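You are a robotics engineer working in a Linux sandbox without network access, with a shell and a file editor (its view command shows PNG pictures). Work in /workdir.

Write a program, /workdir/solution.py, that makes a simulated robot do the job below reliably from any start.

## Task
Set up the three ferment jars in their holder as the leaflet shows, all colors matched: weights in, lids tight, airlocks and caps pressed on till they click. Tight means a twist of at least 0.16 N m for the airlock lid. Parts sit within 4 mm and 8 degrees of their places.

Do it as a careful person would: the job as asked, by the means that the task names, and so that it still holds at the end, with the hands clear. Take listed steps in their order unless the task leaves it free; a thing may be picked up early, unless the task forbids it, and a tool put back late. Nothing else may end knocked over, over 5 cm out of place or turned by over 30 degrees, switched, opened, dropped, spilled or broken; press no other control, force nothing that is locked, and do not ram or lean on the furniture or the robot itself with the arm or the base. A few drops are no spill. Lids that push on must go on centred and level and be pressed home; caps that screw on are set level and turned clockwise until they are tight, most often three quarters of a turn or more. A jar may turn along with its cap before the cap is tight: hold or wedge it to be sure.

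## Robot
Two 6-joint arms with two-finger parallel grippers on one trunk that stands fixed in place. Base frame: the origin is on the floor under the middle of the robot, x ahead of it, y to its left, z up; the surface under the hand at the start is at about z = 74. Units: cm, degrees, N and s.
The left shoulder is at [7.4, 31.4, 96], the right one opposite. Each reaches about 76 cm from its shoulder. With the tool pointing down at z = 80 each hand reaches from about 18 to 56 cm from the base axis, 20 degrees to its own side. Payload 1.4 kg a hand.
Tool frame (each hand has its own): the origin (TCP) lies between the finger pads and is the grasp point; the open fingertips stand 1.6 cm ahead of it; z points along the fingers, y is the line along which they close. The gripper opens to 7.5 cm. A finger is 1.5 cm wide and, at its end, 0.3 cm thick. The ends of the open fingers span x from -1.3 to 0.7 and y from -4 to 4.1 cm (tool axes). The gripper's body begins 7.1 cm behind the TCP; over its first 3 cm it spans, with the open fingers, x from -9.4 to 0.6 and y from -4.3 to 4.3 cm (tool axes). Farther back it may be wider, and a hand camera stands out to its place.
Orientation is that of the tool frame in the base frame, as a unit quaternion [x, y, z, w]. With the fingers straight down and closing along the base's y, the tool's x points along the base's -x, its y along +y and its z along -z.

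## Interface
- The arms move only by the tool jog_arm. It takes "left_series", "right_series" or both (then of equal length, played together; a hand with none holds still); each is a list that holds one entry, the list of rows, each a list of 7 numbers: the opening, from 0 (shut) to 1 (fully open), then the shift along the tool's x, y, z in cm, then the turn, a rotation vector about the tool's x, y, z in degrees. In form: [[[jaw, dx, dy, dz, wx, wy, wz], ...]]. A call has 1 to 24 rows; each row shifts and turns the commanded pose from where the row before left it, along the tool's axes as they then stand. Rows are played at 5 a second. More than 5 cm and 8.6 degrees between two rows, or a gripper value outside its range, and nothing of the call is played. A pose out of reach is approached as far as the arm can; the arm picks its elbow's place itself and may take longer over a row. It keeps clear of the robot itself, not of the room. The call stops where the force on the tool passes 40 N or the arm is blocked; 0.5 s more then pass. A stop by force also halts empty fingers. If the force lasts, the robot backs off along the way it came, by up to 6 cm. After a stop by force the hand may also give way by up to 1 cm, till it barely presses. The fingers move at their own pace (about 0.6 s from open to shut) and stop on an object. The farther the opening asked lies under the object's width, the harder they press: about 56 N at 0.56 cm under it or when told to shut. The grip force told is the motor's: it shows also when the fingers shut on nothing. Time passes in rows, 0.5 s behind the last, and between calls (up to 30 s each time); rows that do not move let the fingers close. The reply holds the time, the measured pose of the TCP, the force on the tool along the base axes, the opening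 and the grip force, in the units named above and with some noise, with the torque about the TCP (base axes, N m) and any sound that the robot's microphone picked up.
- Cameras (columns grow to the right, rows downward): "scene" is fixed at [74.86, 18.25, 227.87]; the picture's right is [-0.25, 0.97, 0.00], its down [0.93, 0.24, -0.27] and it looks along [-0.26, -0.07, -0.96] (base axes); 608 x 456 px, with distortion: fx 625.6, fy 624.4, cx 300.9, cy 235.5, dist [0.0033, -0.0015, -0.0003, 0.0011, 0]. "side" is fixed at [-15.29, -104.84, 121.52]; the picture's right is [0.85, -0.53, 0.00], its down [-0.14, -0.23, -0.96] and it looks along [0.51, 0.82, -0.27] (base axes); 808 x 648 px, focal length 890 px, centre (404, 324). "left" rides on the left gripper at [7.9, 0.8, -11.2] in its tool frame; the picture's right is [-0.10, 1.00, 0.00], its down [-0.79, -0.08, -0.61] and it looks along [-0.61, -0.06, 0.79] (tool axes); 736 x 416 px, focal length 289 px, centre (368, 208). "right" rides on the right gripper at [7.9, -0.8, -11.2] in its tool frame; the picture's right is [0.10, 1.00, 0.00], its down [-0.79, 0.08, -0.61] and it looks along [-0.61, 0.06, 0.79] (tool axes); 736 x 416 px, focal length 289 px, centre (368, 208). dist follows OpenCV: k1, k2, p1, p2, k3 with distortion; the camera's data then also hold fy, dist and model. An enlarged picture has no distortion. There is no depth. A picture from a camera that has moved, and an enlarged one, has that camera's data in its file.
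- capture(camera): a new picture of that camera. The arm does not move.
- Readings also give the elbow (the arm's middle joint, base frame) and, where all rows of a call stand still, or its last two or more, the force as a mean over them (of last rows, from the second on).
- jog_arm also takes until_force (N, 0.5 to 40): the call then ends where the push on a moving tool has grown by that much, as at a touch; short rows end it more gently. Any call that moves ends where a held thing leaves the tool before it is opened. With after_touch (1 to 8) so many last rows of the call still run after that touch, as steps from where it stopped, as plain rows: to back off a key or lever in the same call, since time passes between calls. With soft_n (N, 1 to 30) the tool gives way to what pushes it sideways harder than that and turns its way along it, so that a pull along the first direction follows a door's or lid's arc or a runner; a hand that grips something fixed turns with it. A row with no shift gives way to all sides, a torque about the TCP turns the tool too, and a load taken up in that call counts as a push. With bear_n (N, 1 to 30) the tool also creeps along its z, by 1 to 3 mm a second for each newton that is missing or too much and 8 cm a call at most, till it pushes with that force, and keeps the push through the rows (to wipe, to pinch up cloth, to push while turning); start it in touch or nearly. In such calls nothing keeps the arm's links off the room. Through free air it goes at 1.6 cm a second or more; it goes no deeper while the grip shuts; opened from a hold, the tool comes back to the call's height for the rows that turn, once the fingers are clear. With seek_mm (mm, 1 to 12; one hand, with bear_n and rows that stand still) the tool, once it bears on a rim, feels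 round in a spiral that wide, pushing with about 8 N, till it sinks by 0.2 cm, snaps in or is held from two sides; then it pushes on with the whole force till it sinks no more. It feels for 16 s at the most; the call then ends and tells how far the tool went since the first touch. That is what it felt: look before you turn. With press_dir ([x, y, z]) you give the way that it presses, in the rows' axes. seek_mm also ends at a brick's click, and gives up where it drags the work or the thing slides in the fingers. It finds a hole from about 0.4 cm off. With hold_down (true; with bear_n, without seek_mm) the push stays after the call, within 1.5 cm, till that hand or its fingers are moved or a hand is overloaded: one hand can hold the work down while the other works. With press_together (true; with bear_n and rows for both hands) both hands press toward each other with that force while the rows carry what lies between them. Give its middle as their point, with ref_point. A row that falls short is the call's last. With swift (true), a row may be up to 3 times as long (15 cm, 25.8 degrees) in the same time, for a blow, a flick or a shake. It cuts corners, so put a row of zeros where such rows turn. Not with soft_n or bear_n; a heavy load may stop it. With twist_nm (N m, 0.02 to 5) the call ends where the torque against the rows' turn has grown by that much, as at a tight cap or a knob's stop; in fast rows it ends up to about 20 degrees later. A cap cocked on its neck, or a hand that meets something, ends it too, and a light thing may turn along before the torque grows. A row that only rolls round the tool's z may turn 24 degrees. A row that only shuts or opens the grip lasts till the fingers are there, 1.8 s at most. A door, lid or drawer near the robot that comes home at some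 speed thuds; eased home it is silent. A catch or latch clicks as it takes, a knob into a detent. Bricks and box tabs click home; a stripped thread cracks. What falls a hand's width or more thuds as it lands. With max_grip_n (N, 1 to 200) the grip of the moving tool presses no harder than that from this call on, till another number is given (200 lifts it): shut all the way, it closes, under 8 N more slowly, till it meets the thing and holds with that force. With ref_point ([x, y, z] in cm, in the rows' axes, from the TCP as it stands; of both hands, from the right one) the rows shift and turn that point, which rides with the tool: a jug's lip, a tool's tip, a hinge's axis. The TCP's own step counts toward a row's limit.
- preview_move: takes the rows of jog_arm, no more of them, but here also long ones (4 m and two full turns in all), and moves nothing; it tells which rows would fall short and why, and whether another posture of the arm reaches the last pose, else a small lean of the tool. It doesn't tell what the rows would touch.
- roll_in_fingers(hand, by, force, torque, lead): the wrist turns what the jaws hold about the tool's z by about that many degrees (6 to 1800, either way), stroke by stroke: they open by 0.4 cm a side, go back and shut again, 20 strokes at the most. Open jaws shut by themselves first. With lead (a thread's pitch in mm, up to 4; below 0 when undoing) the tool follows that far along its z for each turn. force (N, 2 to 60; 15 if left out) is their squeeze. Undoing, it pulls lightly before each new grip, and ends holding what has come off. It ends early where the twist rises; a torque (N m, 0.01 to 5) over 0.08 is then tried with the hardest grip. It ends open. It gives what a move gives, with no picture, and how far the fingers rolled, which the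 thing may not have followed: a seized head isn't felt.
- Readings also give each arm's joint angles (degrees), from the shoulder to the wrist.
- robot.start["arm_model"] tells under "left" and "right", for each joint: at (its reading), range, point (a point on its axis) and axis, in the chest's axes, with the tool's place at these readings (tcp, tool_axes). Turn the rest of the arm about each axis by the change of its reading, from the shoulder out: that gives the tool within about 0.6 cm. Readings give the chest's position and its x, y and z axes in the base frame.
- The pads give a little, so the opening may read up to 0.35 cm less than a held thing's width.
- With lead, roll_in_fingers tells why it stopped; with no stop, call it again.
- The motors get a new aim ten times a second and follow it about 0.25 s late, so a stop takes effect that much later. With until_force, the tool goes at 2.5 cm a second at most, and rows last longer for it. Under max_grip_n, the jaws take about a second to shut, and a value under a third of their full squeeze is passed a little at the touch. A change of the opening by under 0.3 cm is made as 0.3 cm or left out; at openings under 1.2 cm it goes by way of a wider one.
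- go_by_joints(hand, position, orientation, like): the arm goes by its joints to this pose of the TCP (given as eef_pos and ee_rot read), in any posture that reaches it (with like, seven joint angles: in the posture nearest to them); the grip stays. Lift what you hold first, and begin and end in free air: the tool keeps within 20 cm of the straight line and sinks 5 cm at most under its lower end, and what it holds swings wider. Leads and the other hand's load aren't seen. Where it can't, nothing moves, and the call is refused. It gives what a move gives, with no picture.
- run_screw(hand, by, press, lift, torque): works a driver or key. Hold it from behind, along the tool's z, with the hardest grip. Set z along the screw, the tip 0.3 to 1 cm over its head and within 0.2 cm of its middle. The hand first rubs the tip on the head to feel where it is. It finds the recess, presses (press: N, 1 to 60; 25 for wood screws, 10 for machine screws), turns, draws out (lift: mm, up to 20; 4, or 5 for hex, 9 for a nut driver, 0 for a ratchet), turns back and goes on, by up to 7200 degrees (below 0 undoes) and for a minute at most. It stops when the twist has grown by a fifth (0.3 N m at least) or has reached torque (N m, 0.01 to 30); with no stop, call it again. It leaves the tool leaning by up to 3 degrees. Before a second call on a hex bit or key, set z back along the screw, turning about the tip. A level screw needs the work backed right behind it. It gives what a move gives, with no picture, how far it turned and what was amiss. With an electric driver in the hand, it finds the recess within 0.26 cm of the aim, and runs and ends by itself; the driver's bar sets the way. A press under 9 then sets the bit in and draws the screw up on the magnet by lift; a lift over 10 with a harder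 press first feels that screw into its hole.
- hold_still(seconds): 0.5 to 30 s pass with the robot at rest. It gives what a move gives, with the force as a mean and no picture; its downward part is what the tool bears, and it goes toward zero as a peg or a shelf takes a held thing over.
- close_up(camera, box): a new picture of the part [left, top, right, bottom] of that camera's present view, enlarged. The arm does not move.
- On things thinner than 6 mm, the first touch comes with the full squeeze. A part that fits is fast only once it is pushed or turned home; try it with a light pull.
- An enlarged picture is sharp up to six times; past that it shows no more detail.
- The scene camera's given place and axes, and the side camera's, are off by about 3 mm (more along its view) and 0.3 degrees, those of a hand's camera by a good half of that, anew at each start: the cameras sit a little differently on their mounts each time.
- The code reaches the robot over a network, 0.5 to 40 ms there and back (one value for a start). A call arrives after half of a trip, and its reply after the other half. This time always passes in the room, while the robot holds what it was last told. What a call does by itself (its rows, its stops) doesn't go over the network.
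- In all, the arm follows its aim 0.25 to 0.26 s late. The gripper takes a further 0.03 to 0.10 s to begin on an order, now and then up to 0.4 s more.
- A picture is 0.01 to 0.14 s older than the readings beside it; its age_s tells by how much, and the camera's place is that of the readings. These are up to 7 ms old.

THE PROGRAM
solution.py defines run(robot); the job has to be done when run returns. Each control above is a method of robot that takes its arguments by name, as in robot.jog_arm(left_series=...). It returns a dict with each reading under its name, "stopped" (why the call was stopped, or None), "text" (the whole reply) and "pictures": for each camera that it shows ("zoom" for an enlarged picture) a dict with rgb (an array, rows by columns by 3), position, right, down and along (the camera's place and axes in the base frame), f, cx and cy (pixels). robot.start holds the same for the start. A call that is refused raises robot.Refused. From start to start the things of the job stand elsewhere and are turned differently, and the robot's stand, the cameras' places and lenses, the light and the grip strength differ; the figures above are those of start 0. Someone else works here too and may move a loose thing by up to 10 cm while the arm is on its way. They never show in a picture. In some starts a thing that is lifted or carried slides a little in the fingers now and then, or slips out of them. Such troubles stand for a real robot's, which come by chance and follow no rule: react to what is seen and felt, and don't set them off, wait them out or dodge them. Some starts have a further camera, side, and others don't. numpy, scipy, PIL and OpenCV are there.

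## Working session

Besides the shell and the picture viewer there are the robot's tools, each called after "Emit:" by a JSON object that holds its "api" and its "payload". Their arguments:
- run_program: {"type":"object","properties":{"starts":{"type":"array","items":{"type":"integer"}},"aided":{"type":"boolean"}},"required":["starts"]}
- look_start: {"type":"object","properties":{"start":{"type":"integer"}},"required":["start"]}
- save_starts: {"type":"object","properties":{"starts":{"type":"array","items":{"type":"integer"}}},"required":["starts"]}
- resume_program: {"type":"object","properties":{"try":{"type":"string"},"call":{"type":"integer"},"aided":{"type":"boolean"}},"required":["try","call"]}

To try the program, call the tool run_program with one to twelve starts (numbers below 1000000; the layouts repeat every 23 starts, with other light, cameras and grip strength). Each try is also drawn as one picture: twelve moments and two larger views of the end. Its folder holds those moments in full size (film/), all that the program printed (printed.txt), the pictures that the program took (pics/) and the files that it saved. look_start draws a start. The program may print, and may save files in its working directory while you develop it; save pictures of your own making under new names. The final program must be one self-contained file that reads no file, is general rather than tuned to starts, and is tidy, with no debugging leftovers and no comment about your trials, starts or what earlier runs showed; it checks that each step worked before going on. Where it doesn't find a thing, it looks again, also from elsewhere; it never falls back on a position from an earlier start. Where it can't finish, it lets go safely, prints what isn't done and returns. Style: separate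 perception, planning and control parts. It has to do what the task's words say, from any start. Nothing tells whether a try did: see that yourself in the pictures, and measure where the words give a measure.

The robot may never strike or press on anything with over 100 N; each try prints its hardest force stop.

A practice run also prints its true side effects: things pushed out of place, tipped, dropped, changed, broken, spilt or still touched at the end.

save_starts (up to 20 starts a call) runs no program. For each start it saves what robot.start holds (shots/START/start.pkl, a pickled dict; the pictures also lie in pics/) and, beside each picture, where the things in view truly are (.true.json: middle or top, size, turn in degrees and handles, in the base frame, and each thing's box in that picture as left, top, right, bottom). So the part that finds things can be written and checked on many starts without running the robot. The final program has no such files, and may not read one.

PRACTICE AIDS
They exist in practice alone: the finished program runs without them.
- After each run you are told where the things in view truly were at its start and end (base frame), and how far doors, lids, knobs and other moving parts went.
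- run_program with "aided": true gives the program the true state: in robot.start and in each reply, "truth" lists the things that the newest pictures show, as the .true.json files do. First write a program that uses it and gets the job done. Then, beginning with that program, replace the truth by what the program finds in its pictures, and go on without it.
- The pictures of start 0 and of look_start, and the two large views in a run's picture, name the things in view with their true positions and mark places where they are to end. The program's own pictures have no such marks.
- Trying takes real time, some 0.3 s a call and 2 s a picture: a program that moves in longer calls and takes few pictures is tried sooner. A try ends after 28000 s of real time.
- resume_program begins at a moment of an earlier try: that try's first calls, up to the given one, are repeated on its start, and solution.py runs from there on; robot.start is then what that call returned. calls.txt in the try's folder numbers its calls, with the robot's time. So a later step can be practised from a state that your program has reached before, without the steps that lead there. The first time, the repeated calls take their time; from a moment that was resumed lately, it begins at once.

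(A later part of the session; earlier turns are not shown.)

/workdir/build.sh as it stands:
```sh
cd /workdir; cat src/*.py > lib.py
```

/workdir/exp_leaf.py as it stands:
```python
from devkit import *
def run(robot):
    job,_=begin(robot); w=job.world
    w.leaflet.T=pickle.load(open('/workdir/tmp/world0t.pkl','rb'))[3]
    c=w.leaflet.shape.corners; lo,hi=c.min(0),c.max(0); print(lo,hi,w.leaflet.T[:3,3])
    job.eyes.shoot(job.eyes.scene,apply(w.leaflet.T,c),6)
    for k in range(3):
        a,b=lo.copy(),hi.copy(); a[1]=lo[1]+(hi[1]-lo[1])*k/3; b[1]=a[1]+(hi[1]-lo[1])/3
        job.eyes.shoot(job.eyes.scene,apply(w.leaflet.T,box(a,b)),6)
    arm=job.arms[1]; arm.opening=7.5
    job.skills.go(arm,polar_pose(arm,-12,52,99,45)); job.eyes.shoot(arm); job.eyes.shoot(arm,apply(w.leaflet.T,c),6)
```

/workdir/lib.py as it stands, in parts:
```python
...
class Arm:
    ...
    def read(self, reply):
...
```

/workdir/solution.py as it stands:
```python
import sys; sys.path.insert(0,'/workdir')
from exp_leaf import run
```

```bash
cd /workdir && cat src/b_shapes.py
```

```text
# ======================================================================================
# Shapes of the parts and of the gripper
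# ======================================================================================

def section(z, half, corner, normals):
    """Points of a rounded square (a circle if corner == half) that face these directions."""
    n = np.c_[np.cos(normals), np.sin(normals)]
    return np.c_[(half - corner) * np.sign(n) + corner * n, np.full(len(n), z)]


def outline(z, half, corner=None, count=48):
    angles = (np.arange(count) + 0.5) * 2 * np.pi / count
    return section(z, half, half if corner is None else corner, angles)


def rectangle(z, half_x, half_y, corner):
    points = outline(z, half_y, corner, 16)
    points[:, 0] += np.sign(points[:, 0]) * (half_x - half_y)
    return points


def box(low, high):
    return np.array(list(itertools.product(*zip(low, high))), float)


class Convex:
    """The convex hull of some points."""

    def __init__(self, points):
        self.points = np.asarray(points, float)
        planes = np.unique(ConvexHull(self.points).equations.round(5), axis=0)
        self.normals, self.offsets = planes[:, :3], planes[:, 3]
        self.centre = self.points.mean(0)
        self.radius = np.linalg.norm(self.points - self.centre, axis=1).max()

    def distance(self, points):
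        """A lower bound of the distance from the hull, negative inside."""
        return (self.normals @ points.T + self.offsets[:, None]).max(0)

    def hides(self, eye, points, margin):
        """Which points have the hull, grown by margin, between themselves and the eye."""
        rays, towards = points - eye, self.centre - eye
        hidden = (rays @ towards) ** 2 > (towards @ towards - (self.radius + 0.5) ** 2) * (rays * rays).sum(1)
        if hidden.any():
            start = self.normals @ eye + self.offsets - margin
            slope = self.normals @ rays[hidden].T + 1e-9
            t = -start[:, None] / slope
            hidden[hidden] = np.where(slope < 0, t, 0).max(0) < np.where(slope > 0, t, 1).min(0).clip(max=1)
        return hidden


def along_line(line, spacing, *more):
    """Rows of point and tangent, evenly spaced along a polyline, with more columns behind them."""
    steps = np.diff(line, axis=0)
    lengths = np.sqrt((steps * steps).sum(1))
    along = np.cumsum(lengths) - lengths
    count = max(1, int(lengths.sum() / spacing))
    at = (np.arange(count) + 0.5) * lengths.sum() / count
    index = np.searchsorted(along, at) - 1
    tangents = steps[index] / lengths[index, None]
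    return np.column_stack([line[index] + tangents * (at - along[index])[:, None], tangents, np.tile(more, (count, 1))])


class Shape:
    """A rigid body: the edges that a camera can see on it, and the room that it takes up."""

    def __init__(self):
        self.curves = []      # (closed polyline, weight, weight as an outline, slopes of the faces beside it)
        self.walls = []       # (lower rim, upper rim, normals, weight): they show as silhouettes
        self.opaque = []
        self.hulls = []
        self.paints = []      # (points, paint): convex regions of one colour
        self.cavity = None    # radius and depth of a hollow underside

    def extent(self):
        return np.vstack([hull.points for hull in self.hulls])

    def corners(self):
        return box(self.extent.min(0), self.extent.max(0))

    def radius(self):
        return np.abs(self.extent[:, :2]).max()

    def reach(self):
        return np.linalg.norm(self.extent, axis=1).max()

    def middle(self):
        return np.array([0, 0, self.extent[:, 2].max() / 2])

    def skin(self):
        return np.vstack([surface_points(hull, 0.45) for hull in self.hulls])

    def coat(self):
        """Points on the surfaces that bear the thing's own colour."""
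        return np.vstack([surface_points(Convex(points), 0.6) for points, paint in self.paints if paint == 'own'])

    def covers(self):
        """The convex regions whose colours could be taken for those of another thing."""
        return [hull.points for hull in self.opaque] if self.walls else [points for points, _ in self.paints]

    def curve(self, points, weight=1.0, as_outline=0.0, slopes=(0.0, 0.0)):
        self.curves.append((np.asarray(points, float), weight, max(weight, as_outline), *slopes))

    def solid(self, points, opaque=True):
        self.hulls.append(Convex(points))
        if opaque:
            self.opaque.append(self.hulls[-1])

    def loft(self, sections, weight=1.0, crease=0.3, opaque=True, paint=None):
        """Adds a convex stack of sections, each (z, half width[, corner radius]).

        weight tells how clearly its outline shows, crease the same for the rims inside the outline.
        """
        sections = [(s[0], s[1], s[-1]) for s in sections]
        rises = np.diff(np.array(sections)[:, :2], axis=0)
        slopes = np.r_[-np.pi / 2, np.arctan2(-rises[:, 1], rises[:, 0]), np.pi / 2]
        for i, (s, faint) in enumerate(zip(sections, np.broadcast_to(crease, len(sections)))):
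            self.curve(outline(*s), faint, weight * opaque, slopes[i:i + 2])
        angles = (np.arange(360) + 0.5) * DEG
        rims = [section(*s, angles) for s in sections]
        around = np.c_[-np.sin(angles), np.cos(angles), np.zeros(360)]
        self.walls += [(low, high, np.cross(around, high - low), weight) for low, high in zip(rims, rims[1:])]
        self.solid(np.vstack([outline(*s, count=24) for s in sections]), opaque)
        if paint:
            self.paints.append((self.hulls[-1].points, paint))

    def hollow(self, radius, depth):
        self.cavity = radius + 0.01, depth + 0.01
        self.curve(outline(0, radius))
        self.curve(outline(depth, radius))

    @functools.cache
    def creases(self, spacing):
        return np.vstack([along_line(np.vstack([line, line[:1]]), spacing, *more) for line, *more in self.curves])

    def edges(self, eye, spacing):
        """Points, tangents and weights along the edges as seen from eye, in the shape's frame."""
        rims = self.creases(spacing)
        ray, slopes = eye - rims[:, :3], rims[:, 8:]
        outward = ray[:, :1] * rims[:, 4:5] - ray[:, 1:2] * rims[:, 3:4]
        facing = np.cos(slopes) * outward + np.sin(slopes) * ray[:, 2:] > 0
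        rows = [np.c_[rims[:, :6], np.where(facing[:, 0] == facing[:, 1], rims[:, 6], rims[:, 7])]]
        for low, high, normals, weight in self.walls:
            facing = (normals * (eye - low)).sum(1) > 0
            rows += [along_line(np.array([low[i], high[i]]), spacing, weight) for i in np.flatnonzero(facing != np.roll(facing, 1))]
        rows = np.vstack(rows)
        rows = rows[~self.hides(eye, rows[:, :3], -0.02)]
        return rows[:, :3], rows[:, 3:6], rows[:, 6]

    def hides(self, eye, points, margin):
        hidden = np.zeros(len(points), bool)
        for hull in self.opaque:
            hidden |= hull.hides(eye, points, margin)
        if self.cavity and eye[2] < 0:
            at_mouth = eye + (points - eye) * eye[2] / np.minimum(eye[2] - points[:, 2:], -1e-6)
            widest = np.linalg.norm([points[:, :2], at_mouth[:, :2]], axis=2).max(0)
            hidden &= (widest > self.cavity[0]) | (points[:, 2] > self.cavity[1])
        return hidden


class Group:
    """Things that are fixed to each other, as one shape in the frame of the first."""

    def __init__(self, things):
        self.members = [(thing.shape, inv(things[0].T) @ thing.T) for thing in things]

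    def edges(self, eye, spacing):
        found = []
        for shape, T in self.members:
            points, tangents, weights = shape.edges(apply(inv(T), eye), spacing)
            points, seen = apply(T, points), np.ones(len(points), bool)
            for other, O in self.members:
                if O is not T:
                    seen &= ~other.hides(apply(inv(O), eye), apply(inv(O), points), 0.03)
            found.append((points[seen], tangents[seen] @ T[:3, :3].T, weights[seen]))
        return [np.concatenate(column) for column in zip(*found)]


TABLE = 74.0
TRAY_HEIGHT = 0.8
HOLDER_SIZE = (29.0, 11.0, 1.8)
POCKETS, POCKET_FLOOR, POCKET_HALF = np.array([(-9.6, 1.2), (0, 1.2), (9.6, 1.2)]), 0.4, 2.98
LABEL_OFFSET = -3.86
BOARD_SIZES = {'holder': HOLDER_SIZE, 'jar tray': (20.0, 26.0, TRAY_HEIGHT), 'parts tray': (22.0, 26.0, TRAY_HEIGHT)}
STANDS, STAND_SEAT = ((8, -9), (8, 0), (8, 9)), 1.2


def holder_shape():
    shape = Shape()
    x, y, top = HOLDER_SIZE[0] / 2, HOLDER_SIZE[1] / 2, HOLDER_SIZE[2]
    shape.curve(rectangle(top, x, y, 0.8))
    shape.curve(rectangle(0, x, y, 0.8), 0.3)
    for pocket in POCKETS:
        shape.curve(outline(top, POCKET_HALF, 0.76) + (*pocket, 0))
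        shape.curve(outline(POCKET_FLOOR, POCKET_HALF, 0.76) + (*pocket, 0), 0.3)
        shape.curve(rectangle(top, 3.13, 0.96, 0.01) + (pocket[0], LABEL_OFFSET, 0), 1.5)
        shape.paints.append((shape.curves[-1][0], 'label'))
    shape.solid(box((-x + 0.3, -y, 0), (x - 0.3, POCKETS[0, 1] - POCKET_HALF, top)))
    shape.solid(box((-x + 0.3, POCKETS[0, 1] + POCKET_HALF, 0), (x - 0.3, y, top)))
    for left, right in zip([-x, *POCKETS[:, 0] + POCKET_HALF], [*POCKETS[:, 0] - POCKET_HALF, x]):
        shape.solid(box((left, -y + 0.3, 0), (right, y - 0.3, top)))
    return shape


def lid_shape():
    shape = Shape()
    shape.loft([(0, 2.92), (1.49, 2.92), (1.64, 2.77)], paint='own')
    shape.loft([(1.64, 1.1), (2.6, 1.1)], crease=0.15, paint='black')
    shape.hollow(2.63, 1.15)
    shape.curve(outline(1.15, 0.51))
    return shape


def cap_shape():
    shape = Shape()
    shape.loft([(0, 1.95), (1.18, 1.95), (1.33, 1.8)], paint='own')
    shape.hollow(1.72, 1.1)
    return shape


def weight_shape():
    shape = Shape()
    shape.loft([(0, 1.9), (0.2, 2.1), (1.0, 2.1), (1.2, 1.9)], paint='own')
    shape.loft([(1.2, 0.7), (2.7, 0.7), (2.9, 0.5)], paint='own')
    return shape


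def airlock_shape():
    shape = Shape()
    shape.loft([(3.6, 1.6), (7.03, 1.6)], 0.6, (0, 0.3), paint='clear')
    shape.loft([(0, 0.3), (0.3, 0.5), (1.38, 0.5)], crease=0.2, paint='own')
    shape.loft([(1.38, 0.9), (2.1, 1.62), (3.6, 1.62)], crease=(0.3, 0.5, 1), paint='own')
    return shape


def jar_shape():
    """A jar's label, its contents, its glass body and its hollow neck."""
    shape = Shape()
    shape.loft([(4.08, 2.93, 1.18), (6.1, 2.93, 1.18)], 1.5, 1.5, paint='own')
    shape.loft([(0.54, 2.66, 1.09), (7.5, 2.66, 1.09)], 0.8, 0.5)
    shape.paints.append((np.vstack([outline(z, 2.66, 1.09, 16) for z in (4.08, 7.5)]), 'own'))
    shape.loft([(0.1, 2.92, 1.18), (8.42, 2.92, 1.18)], 0.4, (0.2, 0.1), opaque=False)
    shape.loft([(8.8, 2.6), (10.7, 2.6)], 0.7, (0.2, 0.3), opaque=False)
    shape.hulls.pop()
    for k in range(8):
        angles = (k + np.array([0, 0.5, 1])) * np.pi / 4
        shape.solid([r * level(a) + z * UP for r in (2.51, 2.6) for a in angles for z in (8.42, 10.8)], False)
    shape.curve(outline(10.8, 2.41), 0.2)
    return shape


def tray_shape(half_x, half_y, stands=()):
    shape = Shape()
    shape.curve(rectangle(TRAY_HEIGHT, half_x, half_y, 1.0))
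    shape.curve(rectangle(0, half_x, half_y, 1.0), 0.3)
    shape.solid(np.vstack([rectangle(z, half_x, half_y, 1.0) for z in (0, TRAY_HEIGHT)]), False)
    shape.solid(np.vstack([rectangle(z, half_x, half_y, 1.0) for z in (0, TRAY_HEIGHT / 2)]))
    for x, y in stands:
        shape.curve(rectangle(2.4, 1.3, 1.3, 0.01) + (x, y, 0), 0.5)
        shape.curve(outline(2.4, 0.55) + (x, y, 0))
        shape.solid(box((x - 1.3, y - 1.3, TRAY_HEIGHT), (x + 1.3, y + 1.3, 2.4)))
        shape.paints.append((shape.hulls[-1].points, 'wood'))
    return shape


def leaflet_shape():
    """The leaflet on its easel. Its foot runs along y, and it leans back towards x."""
    shape = Shape()
    shape.solid([(x, y, z) for x, z in ((0, 0), (15, 26), (20, 0)) for y in (-21, 21)])
    shape.curve([(0, -21, 0.1), (0, 21, 0.1), (15, 21, 26), (15, -21, 26)])
    shape.paints.append((box((0, -21, 0), (1, 21, 1)) @ [[14, 0, 24.3], [0, 1, 0], [0, 0, 0]] + (0.9, 0, 1.6), 'print'))
    return shape


@functools.lru_cache(64)
def gripper_shape(width):
    """The hand in its tool frame, with the fingers that far apart."""
    shape = Shape()
    tip = [(0.7, 1.6, 0, 0.25), (-0.9, 1.6, 0, 0.25), (0.7, -2.0, 0.1, 0.9), (-4.5, -2.0, 0.1, 0.9)]
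    root = tip[2:] + [(-9.6, -4.4, 0.2, 1.6), (-9.6, -5.6, 0.2, 2.3), (0.7, -5.6, 0.2, 2.4), (0.7, -7.1, 0.2, 2.4)]
    for side in (-1, 1):
        for piece in (tip, root):
            shape.solid([(x, side * (width / 2 + y), z) for x, z, *faces in piece for y in faces])
    shape.solid(box((-9.4, -4.3, -9.5), (0.7, 4.3, -6.4)))
    shape.solid(box((-9.0, -2.9, -20.0), (-1.5, 2.9, -9.5)))
    return shape


def surface_points(hull, spacing):
    """Points all over a convex hull, about spacing apart."""
    points = []
    for a, b, c in hull.points[ConvexHull(hull.points).simplices]:
        n = int(max(np.linalg.norm(b - a), np.linalg.norm(c - a), np.linalg.norm(c - b)) / spacing * 2) + 1
        i, j = np.triu_indices(n + 1)
        points.append(a + np.outer(i, b - a) / n + np.outer(n - j, c - a) / n)
    points = np.vstack(points)
    points = points[np.argsort(-np.linalg.norm(points - hull.centre, axis=1))]
    return points[np.unique(np.round(points / spacing) @ (1, 1e3, 1e6), return_index=True)[1]]
```

```bash
cd /workdir && cat src/d_detect.py; sed -n '/^def sample/,/^class Fit/p;/^def fit_pose/,/^def search_pose/p' src/c_vision.py; head -8 src/c_vision.py
```

```text
# ======================================================================================
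# Perception: finding things by their colours
# ======================================================================================

COLOURS = ('green', 'purple', 'orange')     # in the order of the holder's labels
TABLE_COLOUR = np.array([0.93, 1.0, 0.89])
TABLE_AREA = ((16.0, -62.0), (84.0, 76.0))
TABLE_MARGIN = 30.0                         # how far the table reaches sideways beyond the middles of the trays


def table_grid(low, high, z, step):
    x, y = (np.arange(a, b + step / 2, step) for a, b in zip(low, high))
    return np.dstack([*np.meshgrid(x, y), np.full((len(y), len(x)), z)])


def colour_balance(views):
    """The gains of red, green and blue that give the table its true colour in one camera's pictures."""
    grid = table_grid((20, -35), (60, 55), TABLE, 1.5).reshape(-1, 3)
    colours = np.vstack([sample(v.rgb, v.project(grid)[None])[0][v.shows(grid)] for v in views]) + 1.0
    ratios = colours / colours[:, 1:2] / TABLE_COLOUR
    table = (np.abs(ratios - 1).max(1) < 0.17) & (colours[:, 1] > 50)
    return 1 / np.median(ratios[table], axis=0) if table.sum() > 30 else np.ones(3)


def ramp(x, low, high):
    return np.clip((x - low) / (high - low), 0, 1)


def paint_maps(rgb):
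    """For each paint, how much each pixel looks like it, from 0 to 1."""
    hue, saturation, value = cv2.split(cv2.cvtColor(rgb, cv2.COLOR_RGB2HSV))
    pale = saturation - 0.28 * ramp(value, 130, 45)

    def tint(hues, saturations, saturation=saturation):
        around = (hue - hues[0]) % 360 + hues[0]
        fits = np.minimum(ramp(around, *hues[:2]), ramp(around, hues[3], hues[2]))
        return np.minimum(fits, ramp(saturation, *saturations))

    table = tint((55, 70, 150, 175), (0.0, 0.04)) * ramp(pale, 0.3, 0.2)
    vivid = ramp(saturation + 0.001 * (value - 180) - 0.012 * (hue - 30), 0.62, 0.72)
    glaring = ramp(value, 215, 240) * ramp(hue, 35, 32)
    orange = tint((4, 12, 36, 40), (0.36, 0.44)) * np.maximum(vivid, glaring)
    bluish = ramp((0.8 * rgb[..., 0] + rgb[..., 2]) / (rgb[..., 1] + 0.1), 1.62, 1.665)
    maps = {
        'green': tint((74, 86, 130, 145), (0.2, 0.3), pale), 'green jar': tint((44, 52, 130, 145), (0.18, 0.28), pale),
        'purple': tint((280, 300, 350, 362), (0.13, 0.22)), 'purple jar': tint((280, 300, 368, 378), (0.2, 0.35)),
        'orange': orange, 'orange jar': np.maximum(orange, tint((4, 12, 24, 28), (0.45, 0.58))),
        'blue': np.maximum(tint((135, 165, 220, 250), (0.03, 0.07)) * bluish, 0.45 * ramp(pale, 0.06, 0.0)),
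        'clear': ramp(saturation, 0.45, 0.33) * (1 - 0.6 * table * ramp(saturation, 0.05, 0.1)),
        'wood': tint((8, 16, 46, 54), (0.28, 0.4)),
        'table': tint((55, 70, 190, 205), (0.0, 0.04)) * ramp(pale, 0.34, 0.24),
        'white': ramp(saturation, 0.33, 0.25) * ramp(value, 70, 110) * (1 - table),
    }
    for paint in maps:
        lit = ramp(value, 40, 80) if paint.startswith('orange') else ramp(value, 14, 32)
        maps[paint] = 0.35 + (maps[paint] - 0.35) * lit
    return {**maps, 'black': ramp(value, 110, 70) * ramp(saturation * value, 45, 25)}


def silhouette(points, to_pixels, image, value):
    corners = cv2.convexHull(np.round(np.clip(to_pixels(points), -2000, 4000) * 16).astype(np.int32))
    cv2.fillConvexPoly(image, corners, value, shift=4)


class Sight:
    """The paints that one shot shows, and which of its pixels are not yet accounted for."""

    def __init__(self, shot, gains):
        self.shot = shot
        rgb = cv2.GaussianBlur(shot.view().rgb.astype(np.float32), (0, 0), 0.8)
        self.paints = {paint: np.uint8(255 * amount + 0.5) for paint, amount in paint_maps(rgb * gains.astype(np.float32)).items()}
        self.account_for(())

    def amount(self, paint, pixels):
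        return sample(self.paints[paint], pixels) / np.float32(255)

    def account_for(self, things):
        self.view = view = self.shot.view()
        regions = [apply(T, hull.points) for shape, T in view.blockers for hull in shape.hulls]
        regions += [apply(thing.T, points) for thing in things for points in thing.shape.covers]
        mask = np.ones(view.size[::-1], np.float32)
        for points in regions:
            if view.depth(points).min() > 1:
                silhouette(points, view.project, mask, 0)
        self.open = cv2.erode(mask, np.ones((5, 5)))

    def seen_from_above(self, grid, paints):
        """For each paint, on a level grid: +1 where it is seen, -1 where it is not, 0 where hidden."""
        pixels = self.view.project(grid)
        inside = ((pixels > 0) & (pixels < np.array(self.view.size) - 1)).all(-1) & (self.view.depth(grid) > 3)
        weight = (inside * sample(self.open, pixels) * ramp(unit(self.view.eye - grid)[..., 2], 0.3, 0.65)).astype(np.float32)
        return {paint: (2 * self.amount(paint, pixels) - 1) * weight for paint in paints}, weight


def merged_from_above(sights, grid, paints):
    seen = [sight.seen_from_above(grid, paints) for sight in sights]
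    total = np.maximum(sum(weight for _, weight in seen), 0.5)
    return {paint: sum(maps[paint] for maps, _ in seen) / total for paint in paints}


def correlate(image, kernel):
    return cv2.filter2D(image, -1, kernel.astype(np.float32), borderType=cv2.BORDER_CONSTANT)


def find_flat(sights, pattern, z, yaws, taken=(), step=0.7):
    """The best pose for a flat pattern of (low corner, high corner, paint, weight), and its score up to 1."""
    grid = table_grid(*TABLE_AREA, z, step)
    paints = {patch[2] for patch in pattern}
    maps = merged_from_above(sights, grid, paints)
    for colour in paints & set(COLOURS):
        maps[colour] = cv2.dilate(maps[colour], np.ones((3, 3)))     # spreads it over a label's lettering
    half = int(max(np.linalg.norm(box(*patch[:2]), axis=1).max() for patch in pattern) / step) + 1
    best = (-np.inf, None)
    for yaw in yaws:
        R = rot(UP * yaw)
        kernels = np.zeros((len(pattern), 2 * half + 1, 2 * half + 1), np.float32)
        for kernel, (low, high, _, weight) in zip(kernels, pattern):
            silhouette(box(low, high), lambda p: p @ R[:2, :2].T / step + half, kernel, 1)
            kernel *= weight / kernel.sum() / sum(abs(patch[3]) for patch in pattern)
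        score = sum(correlate(maps[paint], sum(k for k, patch in zip(kernels, pattern) if patch[2] == paint))
                    for paint in paints)
        for T in taken:
            score[np.linalg.norm(grid - T[:3, 3], axis=-1) < 15] = -1
        at = np.unravel_index(score.argmax(), score.shape)
        best = max(best, (score[at], pose((*grid[at][:2], TABLE), R)), key=lambda pair: pair[0])
    return best[1], best[0]


def board_pattern(x, y):
    """A wooden board with bare table round it."""
    inner = [((-x, -y), (x, 1.5 - y)), ((-x, y - 1.5), (x, y)), ((-x, -y), (1.5 - x, y)), ((x - 1.5, -y), (x, y))]
    outer = [((-x, -y - 2), (x, -y - 0.5)), ((-x, y + 0.5), (x, y + 2)), ((-x - 2, -y), (-x - 0.5, y)), ((x + 0.5, -y), (x + 2, y))]
    return ([((-x, -y), (x, y), 'wood', 2)] + [(*patch, 'wood', 1) for patch in inner]
            + [(*patch, 'table', 1) for patch in outer])


HOLDER_PATTERN = board_pattern(14.5, 5.5) + [
    ((x - 3, LABEL_OFFSET - 0.9), (x + 3, LABEL_OFFSET + 0.9), colour, 1.5) for x, colour in zip(POCKETS[:2, 0], COLOURS)]
LEAFLET_PATTERN = [((0.5, -20), (2.5, 20), 'white', 3), ((-2.5, -20), (-0.5, 20), 'table', 3),
                   ((0.5, -20), (2.5, -17), 'white', 0.5), ((0.5, 17), (2.5, 20), 'white', 0.5),
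                   ((0.5, -26), (2, -23), 'white', -0.5), ((0.5, 23), (2, 26), 'white', -0.5)]


def own_paint(thing, colour=None):
    return 'blue' if thing.kind == 'weight' else (colour or thing.colour) + ' jar' * (thing.kind == 'jar')


def colour_lead(sights, thing, T, others):
    """By how much the thing's colour outdoes the two others at that pose, from -1 to 1."""
    points, amounts, total = apply(T, thing.shape.coat), np.zeros(len(COLOURS)), 1e-6
    for sight in sights if thing.colour else ():
        view = sight.shot.view(others)
        pixels = view.project(points[view.shows(points)])
        if len(pixels):
            amounts += [sight.amount(own_paint(thing, colour), pixels[None]).sum() * view.scale(T[:3, 3]) for colour in COLOURS]
            total += len(pixels) * view.scale(T[:3, 3])
    own = np.array(COLOURS) == thing.colour
    return (amounts[own].sum() - amounts[~own].max()) / total


def colour_share(sight, thing, others):
    """How much of the thing's colour shows where it is thought to be; None if that place can't be seen."""
    view = sight.shot.view(others)
    facing = thing.shape.coat[~thing.shape.hides(apply(inv(thing.T), view.eye), thing.shape.coat, -0.05)]
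    points = apply(thing.T, facing)
    seen = view.shows(points, 6, 0.6)
    if seen.sum() < max(12, 0.6 * len(points)) or view.scale(thing.T[:3, 3]) < 6:
        return None
    size = int(0.7 * view.scale(thing.T[:3, 3])) | 1
    paint = cv2.dilate(cv2.blur(sight.paints[own_paint(thing)], (3, 3)), np.ones((size, size)))
    return sample(paint, view.project(points[seen])[None]).mean() / 255


def colour_spots(sights, paint, z, count, boards):
    """The places at that height with the most of a paint that is not yet accounted for."""
    grid = table_grid(*TABLE_AREA, z, 0.5)
    seen = [sight.seen_from_above(grid, [paint]) for sight in sights]
    amount = sum(np.maximum(maps[paint], 0) for maps, _ in seen) / (sum(weight for _, weight in seen) + 1)
    for board in boards:
        if board.kind == 'holder' and paint.startswith('orange'):     # its wood is nearly of that colour
            amount[(np.abs(apply(inv(board.T), grid)[..., :2]) < np.array(HOLDER_SIZE[:2]) / 2 + 1).all(-1)] *= 0.3
    if len(boards) == len(BOARD_SIZES):
        across = [board.T[1, 3] for board in boards]
        amount[(grid[..., 1] < min(across) - TABLE_MARGIN) | (grid[..., 1] > max(across) + TABLE_MARGIN)] = 0
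    amount = cv2.GaussianBlur(amount, (0, 0), 2.4) - 0.8 * cv2.GaussianBlur(amount, (0, 0), 8)
    spots = []
    while len(spots) < count and amount.max() > 0.02:
        spots.append(grid[np.unravel_index(amount.argmax(), amount.shape)])
        amount[np.linalg.norm(grid - spots[-1], axis=-1) < 3.2] = 0
    return spots


def match_paints(sights, thing, poses, spot, reach, step=0.3):
    """Slides the thing from each pose, by up to reach, to where its paints match. Gives (score, pose) for each."""
    own, near = own_paint(thing), int(reach / step)
    half = int((4 + 1.1 * thing.shape.middle[2]) / step)
    grid = table_grid(spot[:2] - (half + near) * step, spot[:2] + (half + near) * step, spot[2], step)
    names = [own if paint == 'own' else paint for _, paint in thing.shape.paints]
    regions = [[apply(T, points) for points, _ in thing.shape.paints] for T in poses]
    total, area = np.zeros((2, len(poses), (2 * near + 1) ** 2))
    for sight in sights:
        maps, weight = sight.seen_from_above(grid, set(names))
        eye = sight.view.eye
        if weight[half:-half, half:-half].max() < 0.1:
            continue

        def to_cells(points):
            flat = eye + (points - eye) * (spot[2] - eye[2]) / np.minimum(points[:, 2:] - eye[2], -1)
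            return (flat - spot)[:, :2] / step + half

        def summed(image, masks):
            used = masks.any(0)
            windows = np.lib.stride_tricks.sliding_window_view(image, used.shape)[:, :, used]
            return masks[:, used].astype(np.float32) @ windows.reshape(total.shape[1], -1).T * step ** 2 * unit(eye - spot)[2]

        drawn = np.zeros((len(poses), 2 * half + 1, 2 * half + 1), np.uint8)
        for image, posed in zip(drawn, regions):
            for points, name in sorted(zip(posed, names), key=lambda pair: -np.linalg.norm(pair[0].mean(0) - eye)):
                silhouette(points, to_cells, image, names.index(name) + 1)
        shares = {name: (drawn == names.index(name) + 1) * (0.4 if name == 'clear' else 1) for name in names}
        around = np.array([cv2.dilate(image, np.ones((5, 5))) > 0 for image in drawn]) & (drawn == 0)
        score = sum(summed(maps[name], share) for name, share in shares.items()) - 0.7 * summed(np.maximum(maps[own], 0), around)
        seen = summed(weight, sum(shares.values()))
        if sight.shot.hand is None:
            seen = seen * ramp(score / (seen + 0.1), -0.6, -0.2)
            score = np.maximum(score, -0.2 * seen)
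        total, area = total + score, area + seen
    scores = total / (area + 0.3 * np.pi * thing.shape.radius ** 2)
    return [(score.max(), shifted(T, (np.r_[divmod(score.argmax(), 2 * near + 1)[::-1], near] - near) * step))
            for T, score in zip(poses, scores)]
def sample(image, pixels):
    pixels = pixels.astype(np.float32)
    return cv2.remap(image, pixels[..., 0], pixels[..., 1], cv2.INTER_LINEAR, borderMode=cv2.BORDER_REPLICATE)


def seen_edges(view, shape, T, spacing):
    """The visible edge points of a shape, with their pixels, normals in the picture and weights."""
    points, tangents, weights = shape.edges(apply(inv(T), view.eye), spacing)
    points, tangents = apply(T, points), tangents @ T[:3, :3].T
    seen = view.shows(points)
    points, tangents, weights = points[seen], tangents[seen], weights[seen]
    pixels = view.project(points)
    run = view.project(points + 0.01 * tangents) - pixels
    length = np.linalg.norm(run, axis=1) * 100 * view.depth(points) / view.focal[0]
    return points, pixels, unit(run) @ [[0, 1], [-1, 0]], weights * np.minimum(length, 1)


def edge_profiles(view, pixels, normals, reach, step):
    """How much of an edge there is along each normal, within reach steps of the pixel."""
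    offsets = np.arange(-reach - 1, reach + 2) * step
    image = view.features(round(max(0.7, 0.7 * step), 1))
    line = pixels[:, None] + offsets[None, :, None] * normals[:, None]
    aside = (normals @ [[0, 1], [-1, 0]])[:, None] * 1.5 * step
    values = sum(sample(image, line + k * aside) for k in (-1, 0, 1)) / 3
    return offsets[1:-1], np.linalg.norm(values[:, 2:] - values[:, :-2], axis=-1)


def edge_peaks(offsets, strength):
    """The local maxima of the profiles: their exact offsets and a saturating measure of their height."""
    before, here, after = strength[:, :-2], strength[:, 1:-1], strength[:, 2:]
    peak = (here >= before) & (here > after)
    shift = 0.5 * (before - after) / np.minimum(before - 2 * here + after, -1e-6)
    at = offsets[1:-1] + np.where(peak, shift, 0) * (offsets[1] - offsets[0])
    return at, peak * here ** 2 / (here ** 2 + 0.08 ** 2)


def pixel_jacobian(view, points, normals, centre):
    """How far each point moves along its normal for a small shift and turn about centre."""
    R = view.camera[:3, :3]
    local = (points - view.eye) @ R
    n = normals * view.focal / local[:, 2:]
    direction = np.c_[n, -(n * local[:, :2]).sum(1) / local[:, 2]] @ R.T
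    return np.c_[direction, np.cross(points - centre, direction)]


def spread(shift, turn, axes=None):
    """The information matrix of a pose known to these standard deviations (cm, degrees) along axes."""
    axes = np.eye(3) if axes is None else axes
    frame = np.kron(np.eye(2), axes)
    deviation = np.r_[np.broadcast_to(shift, 3), np.broadcast_to(turn, 3) * DEG]
    return frame @ np.diag(deviation ** -2.0) @ frame.T


def surprise(T, mean, information):
    off = difference(T, mean)
    return off @ information @ off


class Fit:
def fit_pose(views, shape, start, information, mean=None, slack=0.3, spacing=0.2):
    """Moves the shape from start, by about slack cm at the most, till its edges lie on the pictures'."""
    T, mean = start, start if mean is None else mean
    finest = max(0.8 / max(view.scale(T[:3, 3]) for view in views), 0.015)
    count = int(np.clip(np.log(slack / finest) / np.log(1.6), 1, 8)) + 1
    for width in np.geomspace(max(slack, finest), finest, count):
        matches = [match for match in (EdgeMatch(view, shape, T, width, spacing) for view in views) if len(match.local) >= 8]
        if not matches:
            return Fit(T)
        for _ in range(4):
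            measured, pull, found = (sum(terms) for terms in zip(*(match.pull(T) for match in matches)))
            T = stepped(T, np.linalg.solve(measured + information, pull + information @ difference(mean, T)))
    length = sum(match.weights.sum() for match in matches) * spacing
    return Fit(T, measured, found / length, length, surprise(T, mean, information))


def transport(offset):
    """Takes a small shift and turn about one point to the same motion about a point offset from it."""
    A = np.eye(6)
    A[:3, 3:] = np.cross(np.eye(3), offset).T
    return A


def search_pose(views, shape, mean, information, spacing=0.2, tries=3, count=1500):


# ======================================================================================
# Perception: pictures and the fit of a shape to their edges
# ======================================================================================

class View:
    """A picture with its camera. blockers lists (shape, pose) of what may hide things in it."""
```

```bash
cd /workdir && cp -r src tmp/src_v10 && sh build.sh && cp lib.py solution.py && wc solution.py && python -c "import solution" && tail -150 solution.py
```

```text
  2750  16490 134819 solution.py
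            self.confirm(hold.arm, part, part.engaged if part.kind in SNAPPING else part.kind != 'lid')

    def put_away(self, arm):
        """Sets the held part down on a free spot, as near to its usual way up as can be."""
        spot = plan_set_down(arm, self.world.known([arm.held]))
        if spot is None:
            raise Trouble(f'there is no room to set the {arm.held} down')
        self.set_down(arm, spot)


# ======================================================================================
# The job
# ======================================================================================

ATTEMPTS = 12
SURVEYS = ({'left': ((18, 37, 100, 20), (-8, 32, 97, 3), (-30, 38, 100, 20)),
            'right': ((2, 37, 100, 20), (-12, 32, 97, 3), (-30, 38, 100, 20))},
           {'left': ((35, 34, 99, 10), (5, 44, 100, 15), (-20, 46, 100, 25), (-45, 32, 99, 5)),
            'right': ((20, 34, 99, 10), (-5, 44, 100, 15), (-25, 46, 100, 25), (-45, 32, 99, 5))})


class Job:
    """Fits the parts in the leaflet's order: all jars, then the weights, the lids, the airlocks and the caps."""

    def __init__(self, robot):
        self.world = World()
        calibration = Calibration(self.world.boards)
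        self.arms = [Arm(robot, name, calibration) for name in ('left', 'right')]
        self.eyes = Eyes(robot, self.world, calibration, self.arms)
        self.skills = Skills(self.arms, self.world, self.eyes)

    def survey(self, places):
        """Looks over the whole table with the fixed camera and with each free hand."""
        free = [arm for arm in self.arms if not arm.held]
        self.skills.park_free_hands()
        shots = self.eyes.overview() + [self.eyes.shoot(arm) for arm in self.arms if arm.held]
        for arm in free if len(free) == len(self.arms) else ():
            arm.opening = 0.5
            for place in places[arm.name]:
                with contextlib.suppress(Trouble):
                    self.skills.go(arm, polar_pose(arm, *place))
                    shots.append(self.eyes.shoot(arm))
            self.skills.park(arm)
        self.eyes.make_out(shots)

    def find(self, things):
        """Makes sure that the places of these things are known."""
        for places in (*SURVEYS, SURVEYS[0]):
            if any(thing.local is None for thing in things):
                with contextlib.suppress(Trouble):
                    self.survey(places)
        missing = [str(thing) for thing in things if thing.local is None]
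        if missing:
            raise Trouble(f'not found: {", ".join(missing)}')

    def clear_away(self, part):
        """Moves a part to a free spot if it would be hemmed in by the time of its turn. Tells that it is done."""
        if part.base is None and (move := plan_clearing(self.arms, self.world, part)):
            self.skills.pick(move.arm, part, move.grip)
        if part.base in self.arms:
            self.skills.put_away(part.base)
        part.tried.clear()
        return True

    def advance(self, part):
        """Takes a part as far as one grasp goes: to the table for a better grasp, or home. Tells if it is home."""
        world, skills = self.world, self.skills
        if part.upset and part.base is None:
            skills.examine(part)
            if part.local is None:
                raise Trouble(f'the {part} is not where it seemed to be')
        if not part.seated and part.base is None:
            others, overturned = world.known([part]), part.overturned
            move = (plan_pick(self.arms, part, righting_grips(part.kind), others) if overturned
                    else plan_move(self.arms, part, world.seat(part), others))
            if move.arm is None:
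                part.lose()
                part.tried.clear()
                raise Trouble(f'no hand can take the {part}')
            skills.pick(move.arm, part, move.grip)
            if overturned:
                part.tried.clear()
                skills.put_away(move.arm)
            elif move.spot is not None:
                skills.set_down(move.arm, move.spot)
        if part.base in self.arms and not part.seated:
            skills.insert(part.base)
        if part.seated:
            skills.fasten(part)
        return part.fitted

    def recover(self, part, trouble):
        """Gets the hands clear, and brings the world up to date."""
        for arm in self.arms:
            arm.setbacks += 1
            if arm.held or arm.opening == 0 or isinstance(trouble, Stopped):
                self.skills.withdraw(arm)
        if part.base in self.arms and (isinstance(trouble, BadHold) or part.base.setbacks > 2):
            self.skills.put_away(part.base)
        if isinstance(trouble, NoRoute):
            self.skills.park_free_hands()
        if 'holder' in str(trouble):
            self.survey(SURVEYS[0])
        if part.local is None and part.misses and self.world.holder.local is not None:
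            if np.linalg.norm((part.misses[-1] - self.world.seat(part)[:3, 3])[:2]) < 7:
                self.skills.look_in_seat(part)

    def persist(self, step, part):
        """Repeats a step on a part till it is done, and recovers from each trouble."""
        for _ in range(ATTEMPTS):
            self.find([self.world.holder, part])
            try:
                if step(part):
                    return
            except Trouble as trouble:
                print(f'{part}: {trouble}')
                with contextlib.suppress(Trouble):
                    self.recover(part, trouble)
                if part.fitted:
                    return
        raise Trouble(f'the {part} could not be fitted')

    def work(self):
        self.find([self.world.holder])
        for part in self.world.loose():
            self.persist(self.clear_away, part)
        for parts in self.world.parts.values():
            while todo := [part for part in parts if not part.fitted]:
                self.find([self.world.holder, *todo])
                self.persist(self.advance, plan_next(self.arms, self.world, todo))

    def finish(self):
        """Leaves the hands empty and clear, and tells what is not done."""
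        for arm, step in itertools.product(self.arms, (self.skills.withdraw, self.skills.put_away) * 3):
            if arm.held:
                with contextlib.suppress(Trouble):
                    step(arm)
        self.skills.park_free_hands()
        undone = [str(part) for parts in self.world.parts.values() for part in parts if not part.fitted]
        print(f'Not done: {", ".join(undone)}.' if undone else 'All three jars are set up.')


def run(robot):
    job = Job(robot)
    try:
        job.work()
    except (Trouble, robot.Refused) as trouble:
        print(f'Giving up: {trouble}.')
    finally:
        job.finish()
```

```bash
cd /workdir && cat > tmp/unused.py <<'E'
import ast, re, collections, sys
src=open('solution.py').read()
t=ast.parse(src)
words=collections.Counter(re.findall(r'[A-Za-z_]\w*', re.sub(r'"""[\s\S]*?"""|#.*','',src)))
for n in ast.walk(t):
    if isinstance(n,(ast.FunctionDef,ast.ClassDef)) and words[n.name]<2 and not n.name.startswith('__'): print('def',n.name)
    if isinstance(n,(ast.Import,ast.ImportFrom)):
        for a in n.names:
            if words[(a.asname or a.name).split('.')[0]]<2: print('import',a.name)
for n in t.body:
    if isinstance(n,ast.Assign):
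        for x in ast.walk(n.targets[0]):
            if isinstance(x,ast.Name) and words[x.id]<2: print('const',x.id)
for f in ast.walk(t):
    if isinstance(f,ast.FunctionDef):
        st=collections.Counter();ld=collections.Counter()
        for x in ast.walk(f):
            if isinstance(x,ast.Name): (st if isinstance(x.ctx,ast.Store) else ld)[x.id]+=1
        for k in st:
            if not ld[k] and k!='_': print('local',f.name,k)
        for a in f.args.args:
            if not ld[a.arg] and a.arg!='self': print('arg',f.name,a.arg)
at_s=set();at_l=set()
for x in ast.walk(t):
    if isinstance(x,ast.Attribute): (at_s if isinstance(x.ctx,ast.Store) else at_l).add(x.attr)
print('attrs', at_s-at_l)
print('long', [i+1 for i,l in enumerate(src.split('\n')) if len(l)>120])
E
python tmp/unused.py; grep -n "open(\|pickle\|truth\|import " solution.py
```

```text
import least_squares
def on_plane
arg pose_at _
arg sensitivity _
attrs {'force', 'torque'}
long [261, 567, 576, 692, 712, 753, 759, 776, 835, 843, 1094, 1126, 1135, 1140, 1239, 1265, 1289, 1296, 1365, 1407, 1414, 1545, 1546, 1611, 1620, 1621, 1707, 1740, 1861, 1863, 1899, 1953, 1957, 2150, 2295, 2333, 2423, 2463, 2505, 2525, 2571]
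5:import contextlib
6:import functools
7:import itertools
8:from typing import NamedTuple
10:import cv2
11:import numpy as np
12:from scipy.optimize import least_squares
13:from scipy.spatial import ConvexHull
14:from scipy.spatial.transform import Rotation
```

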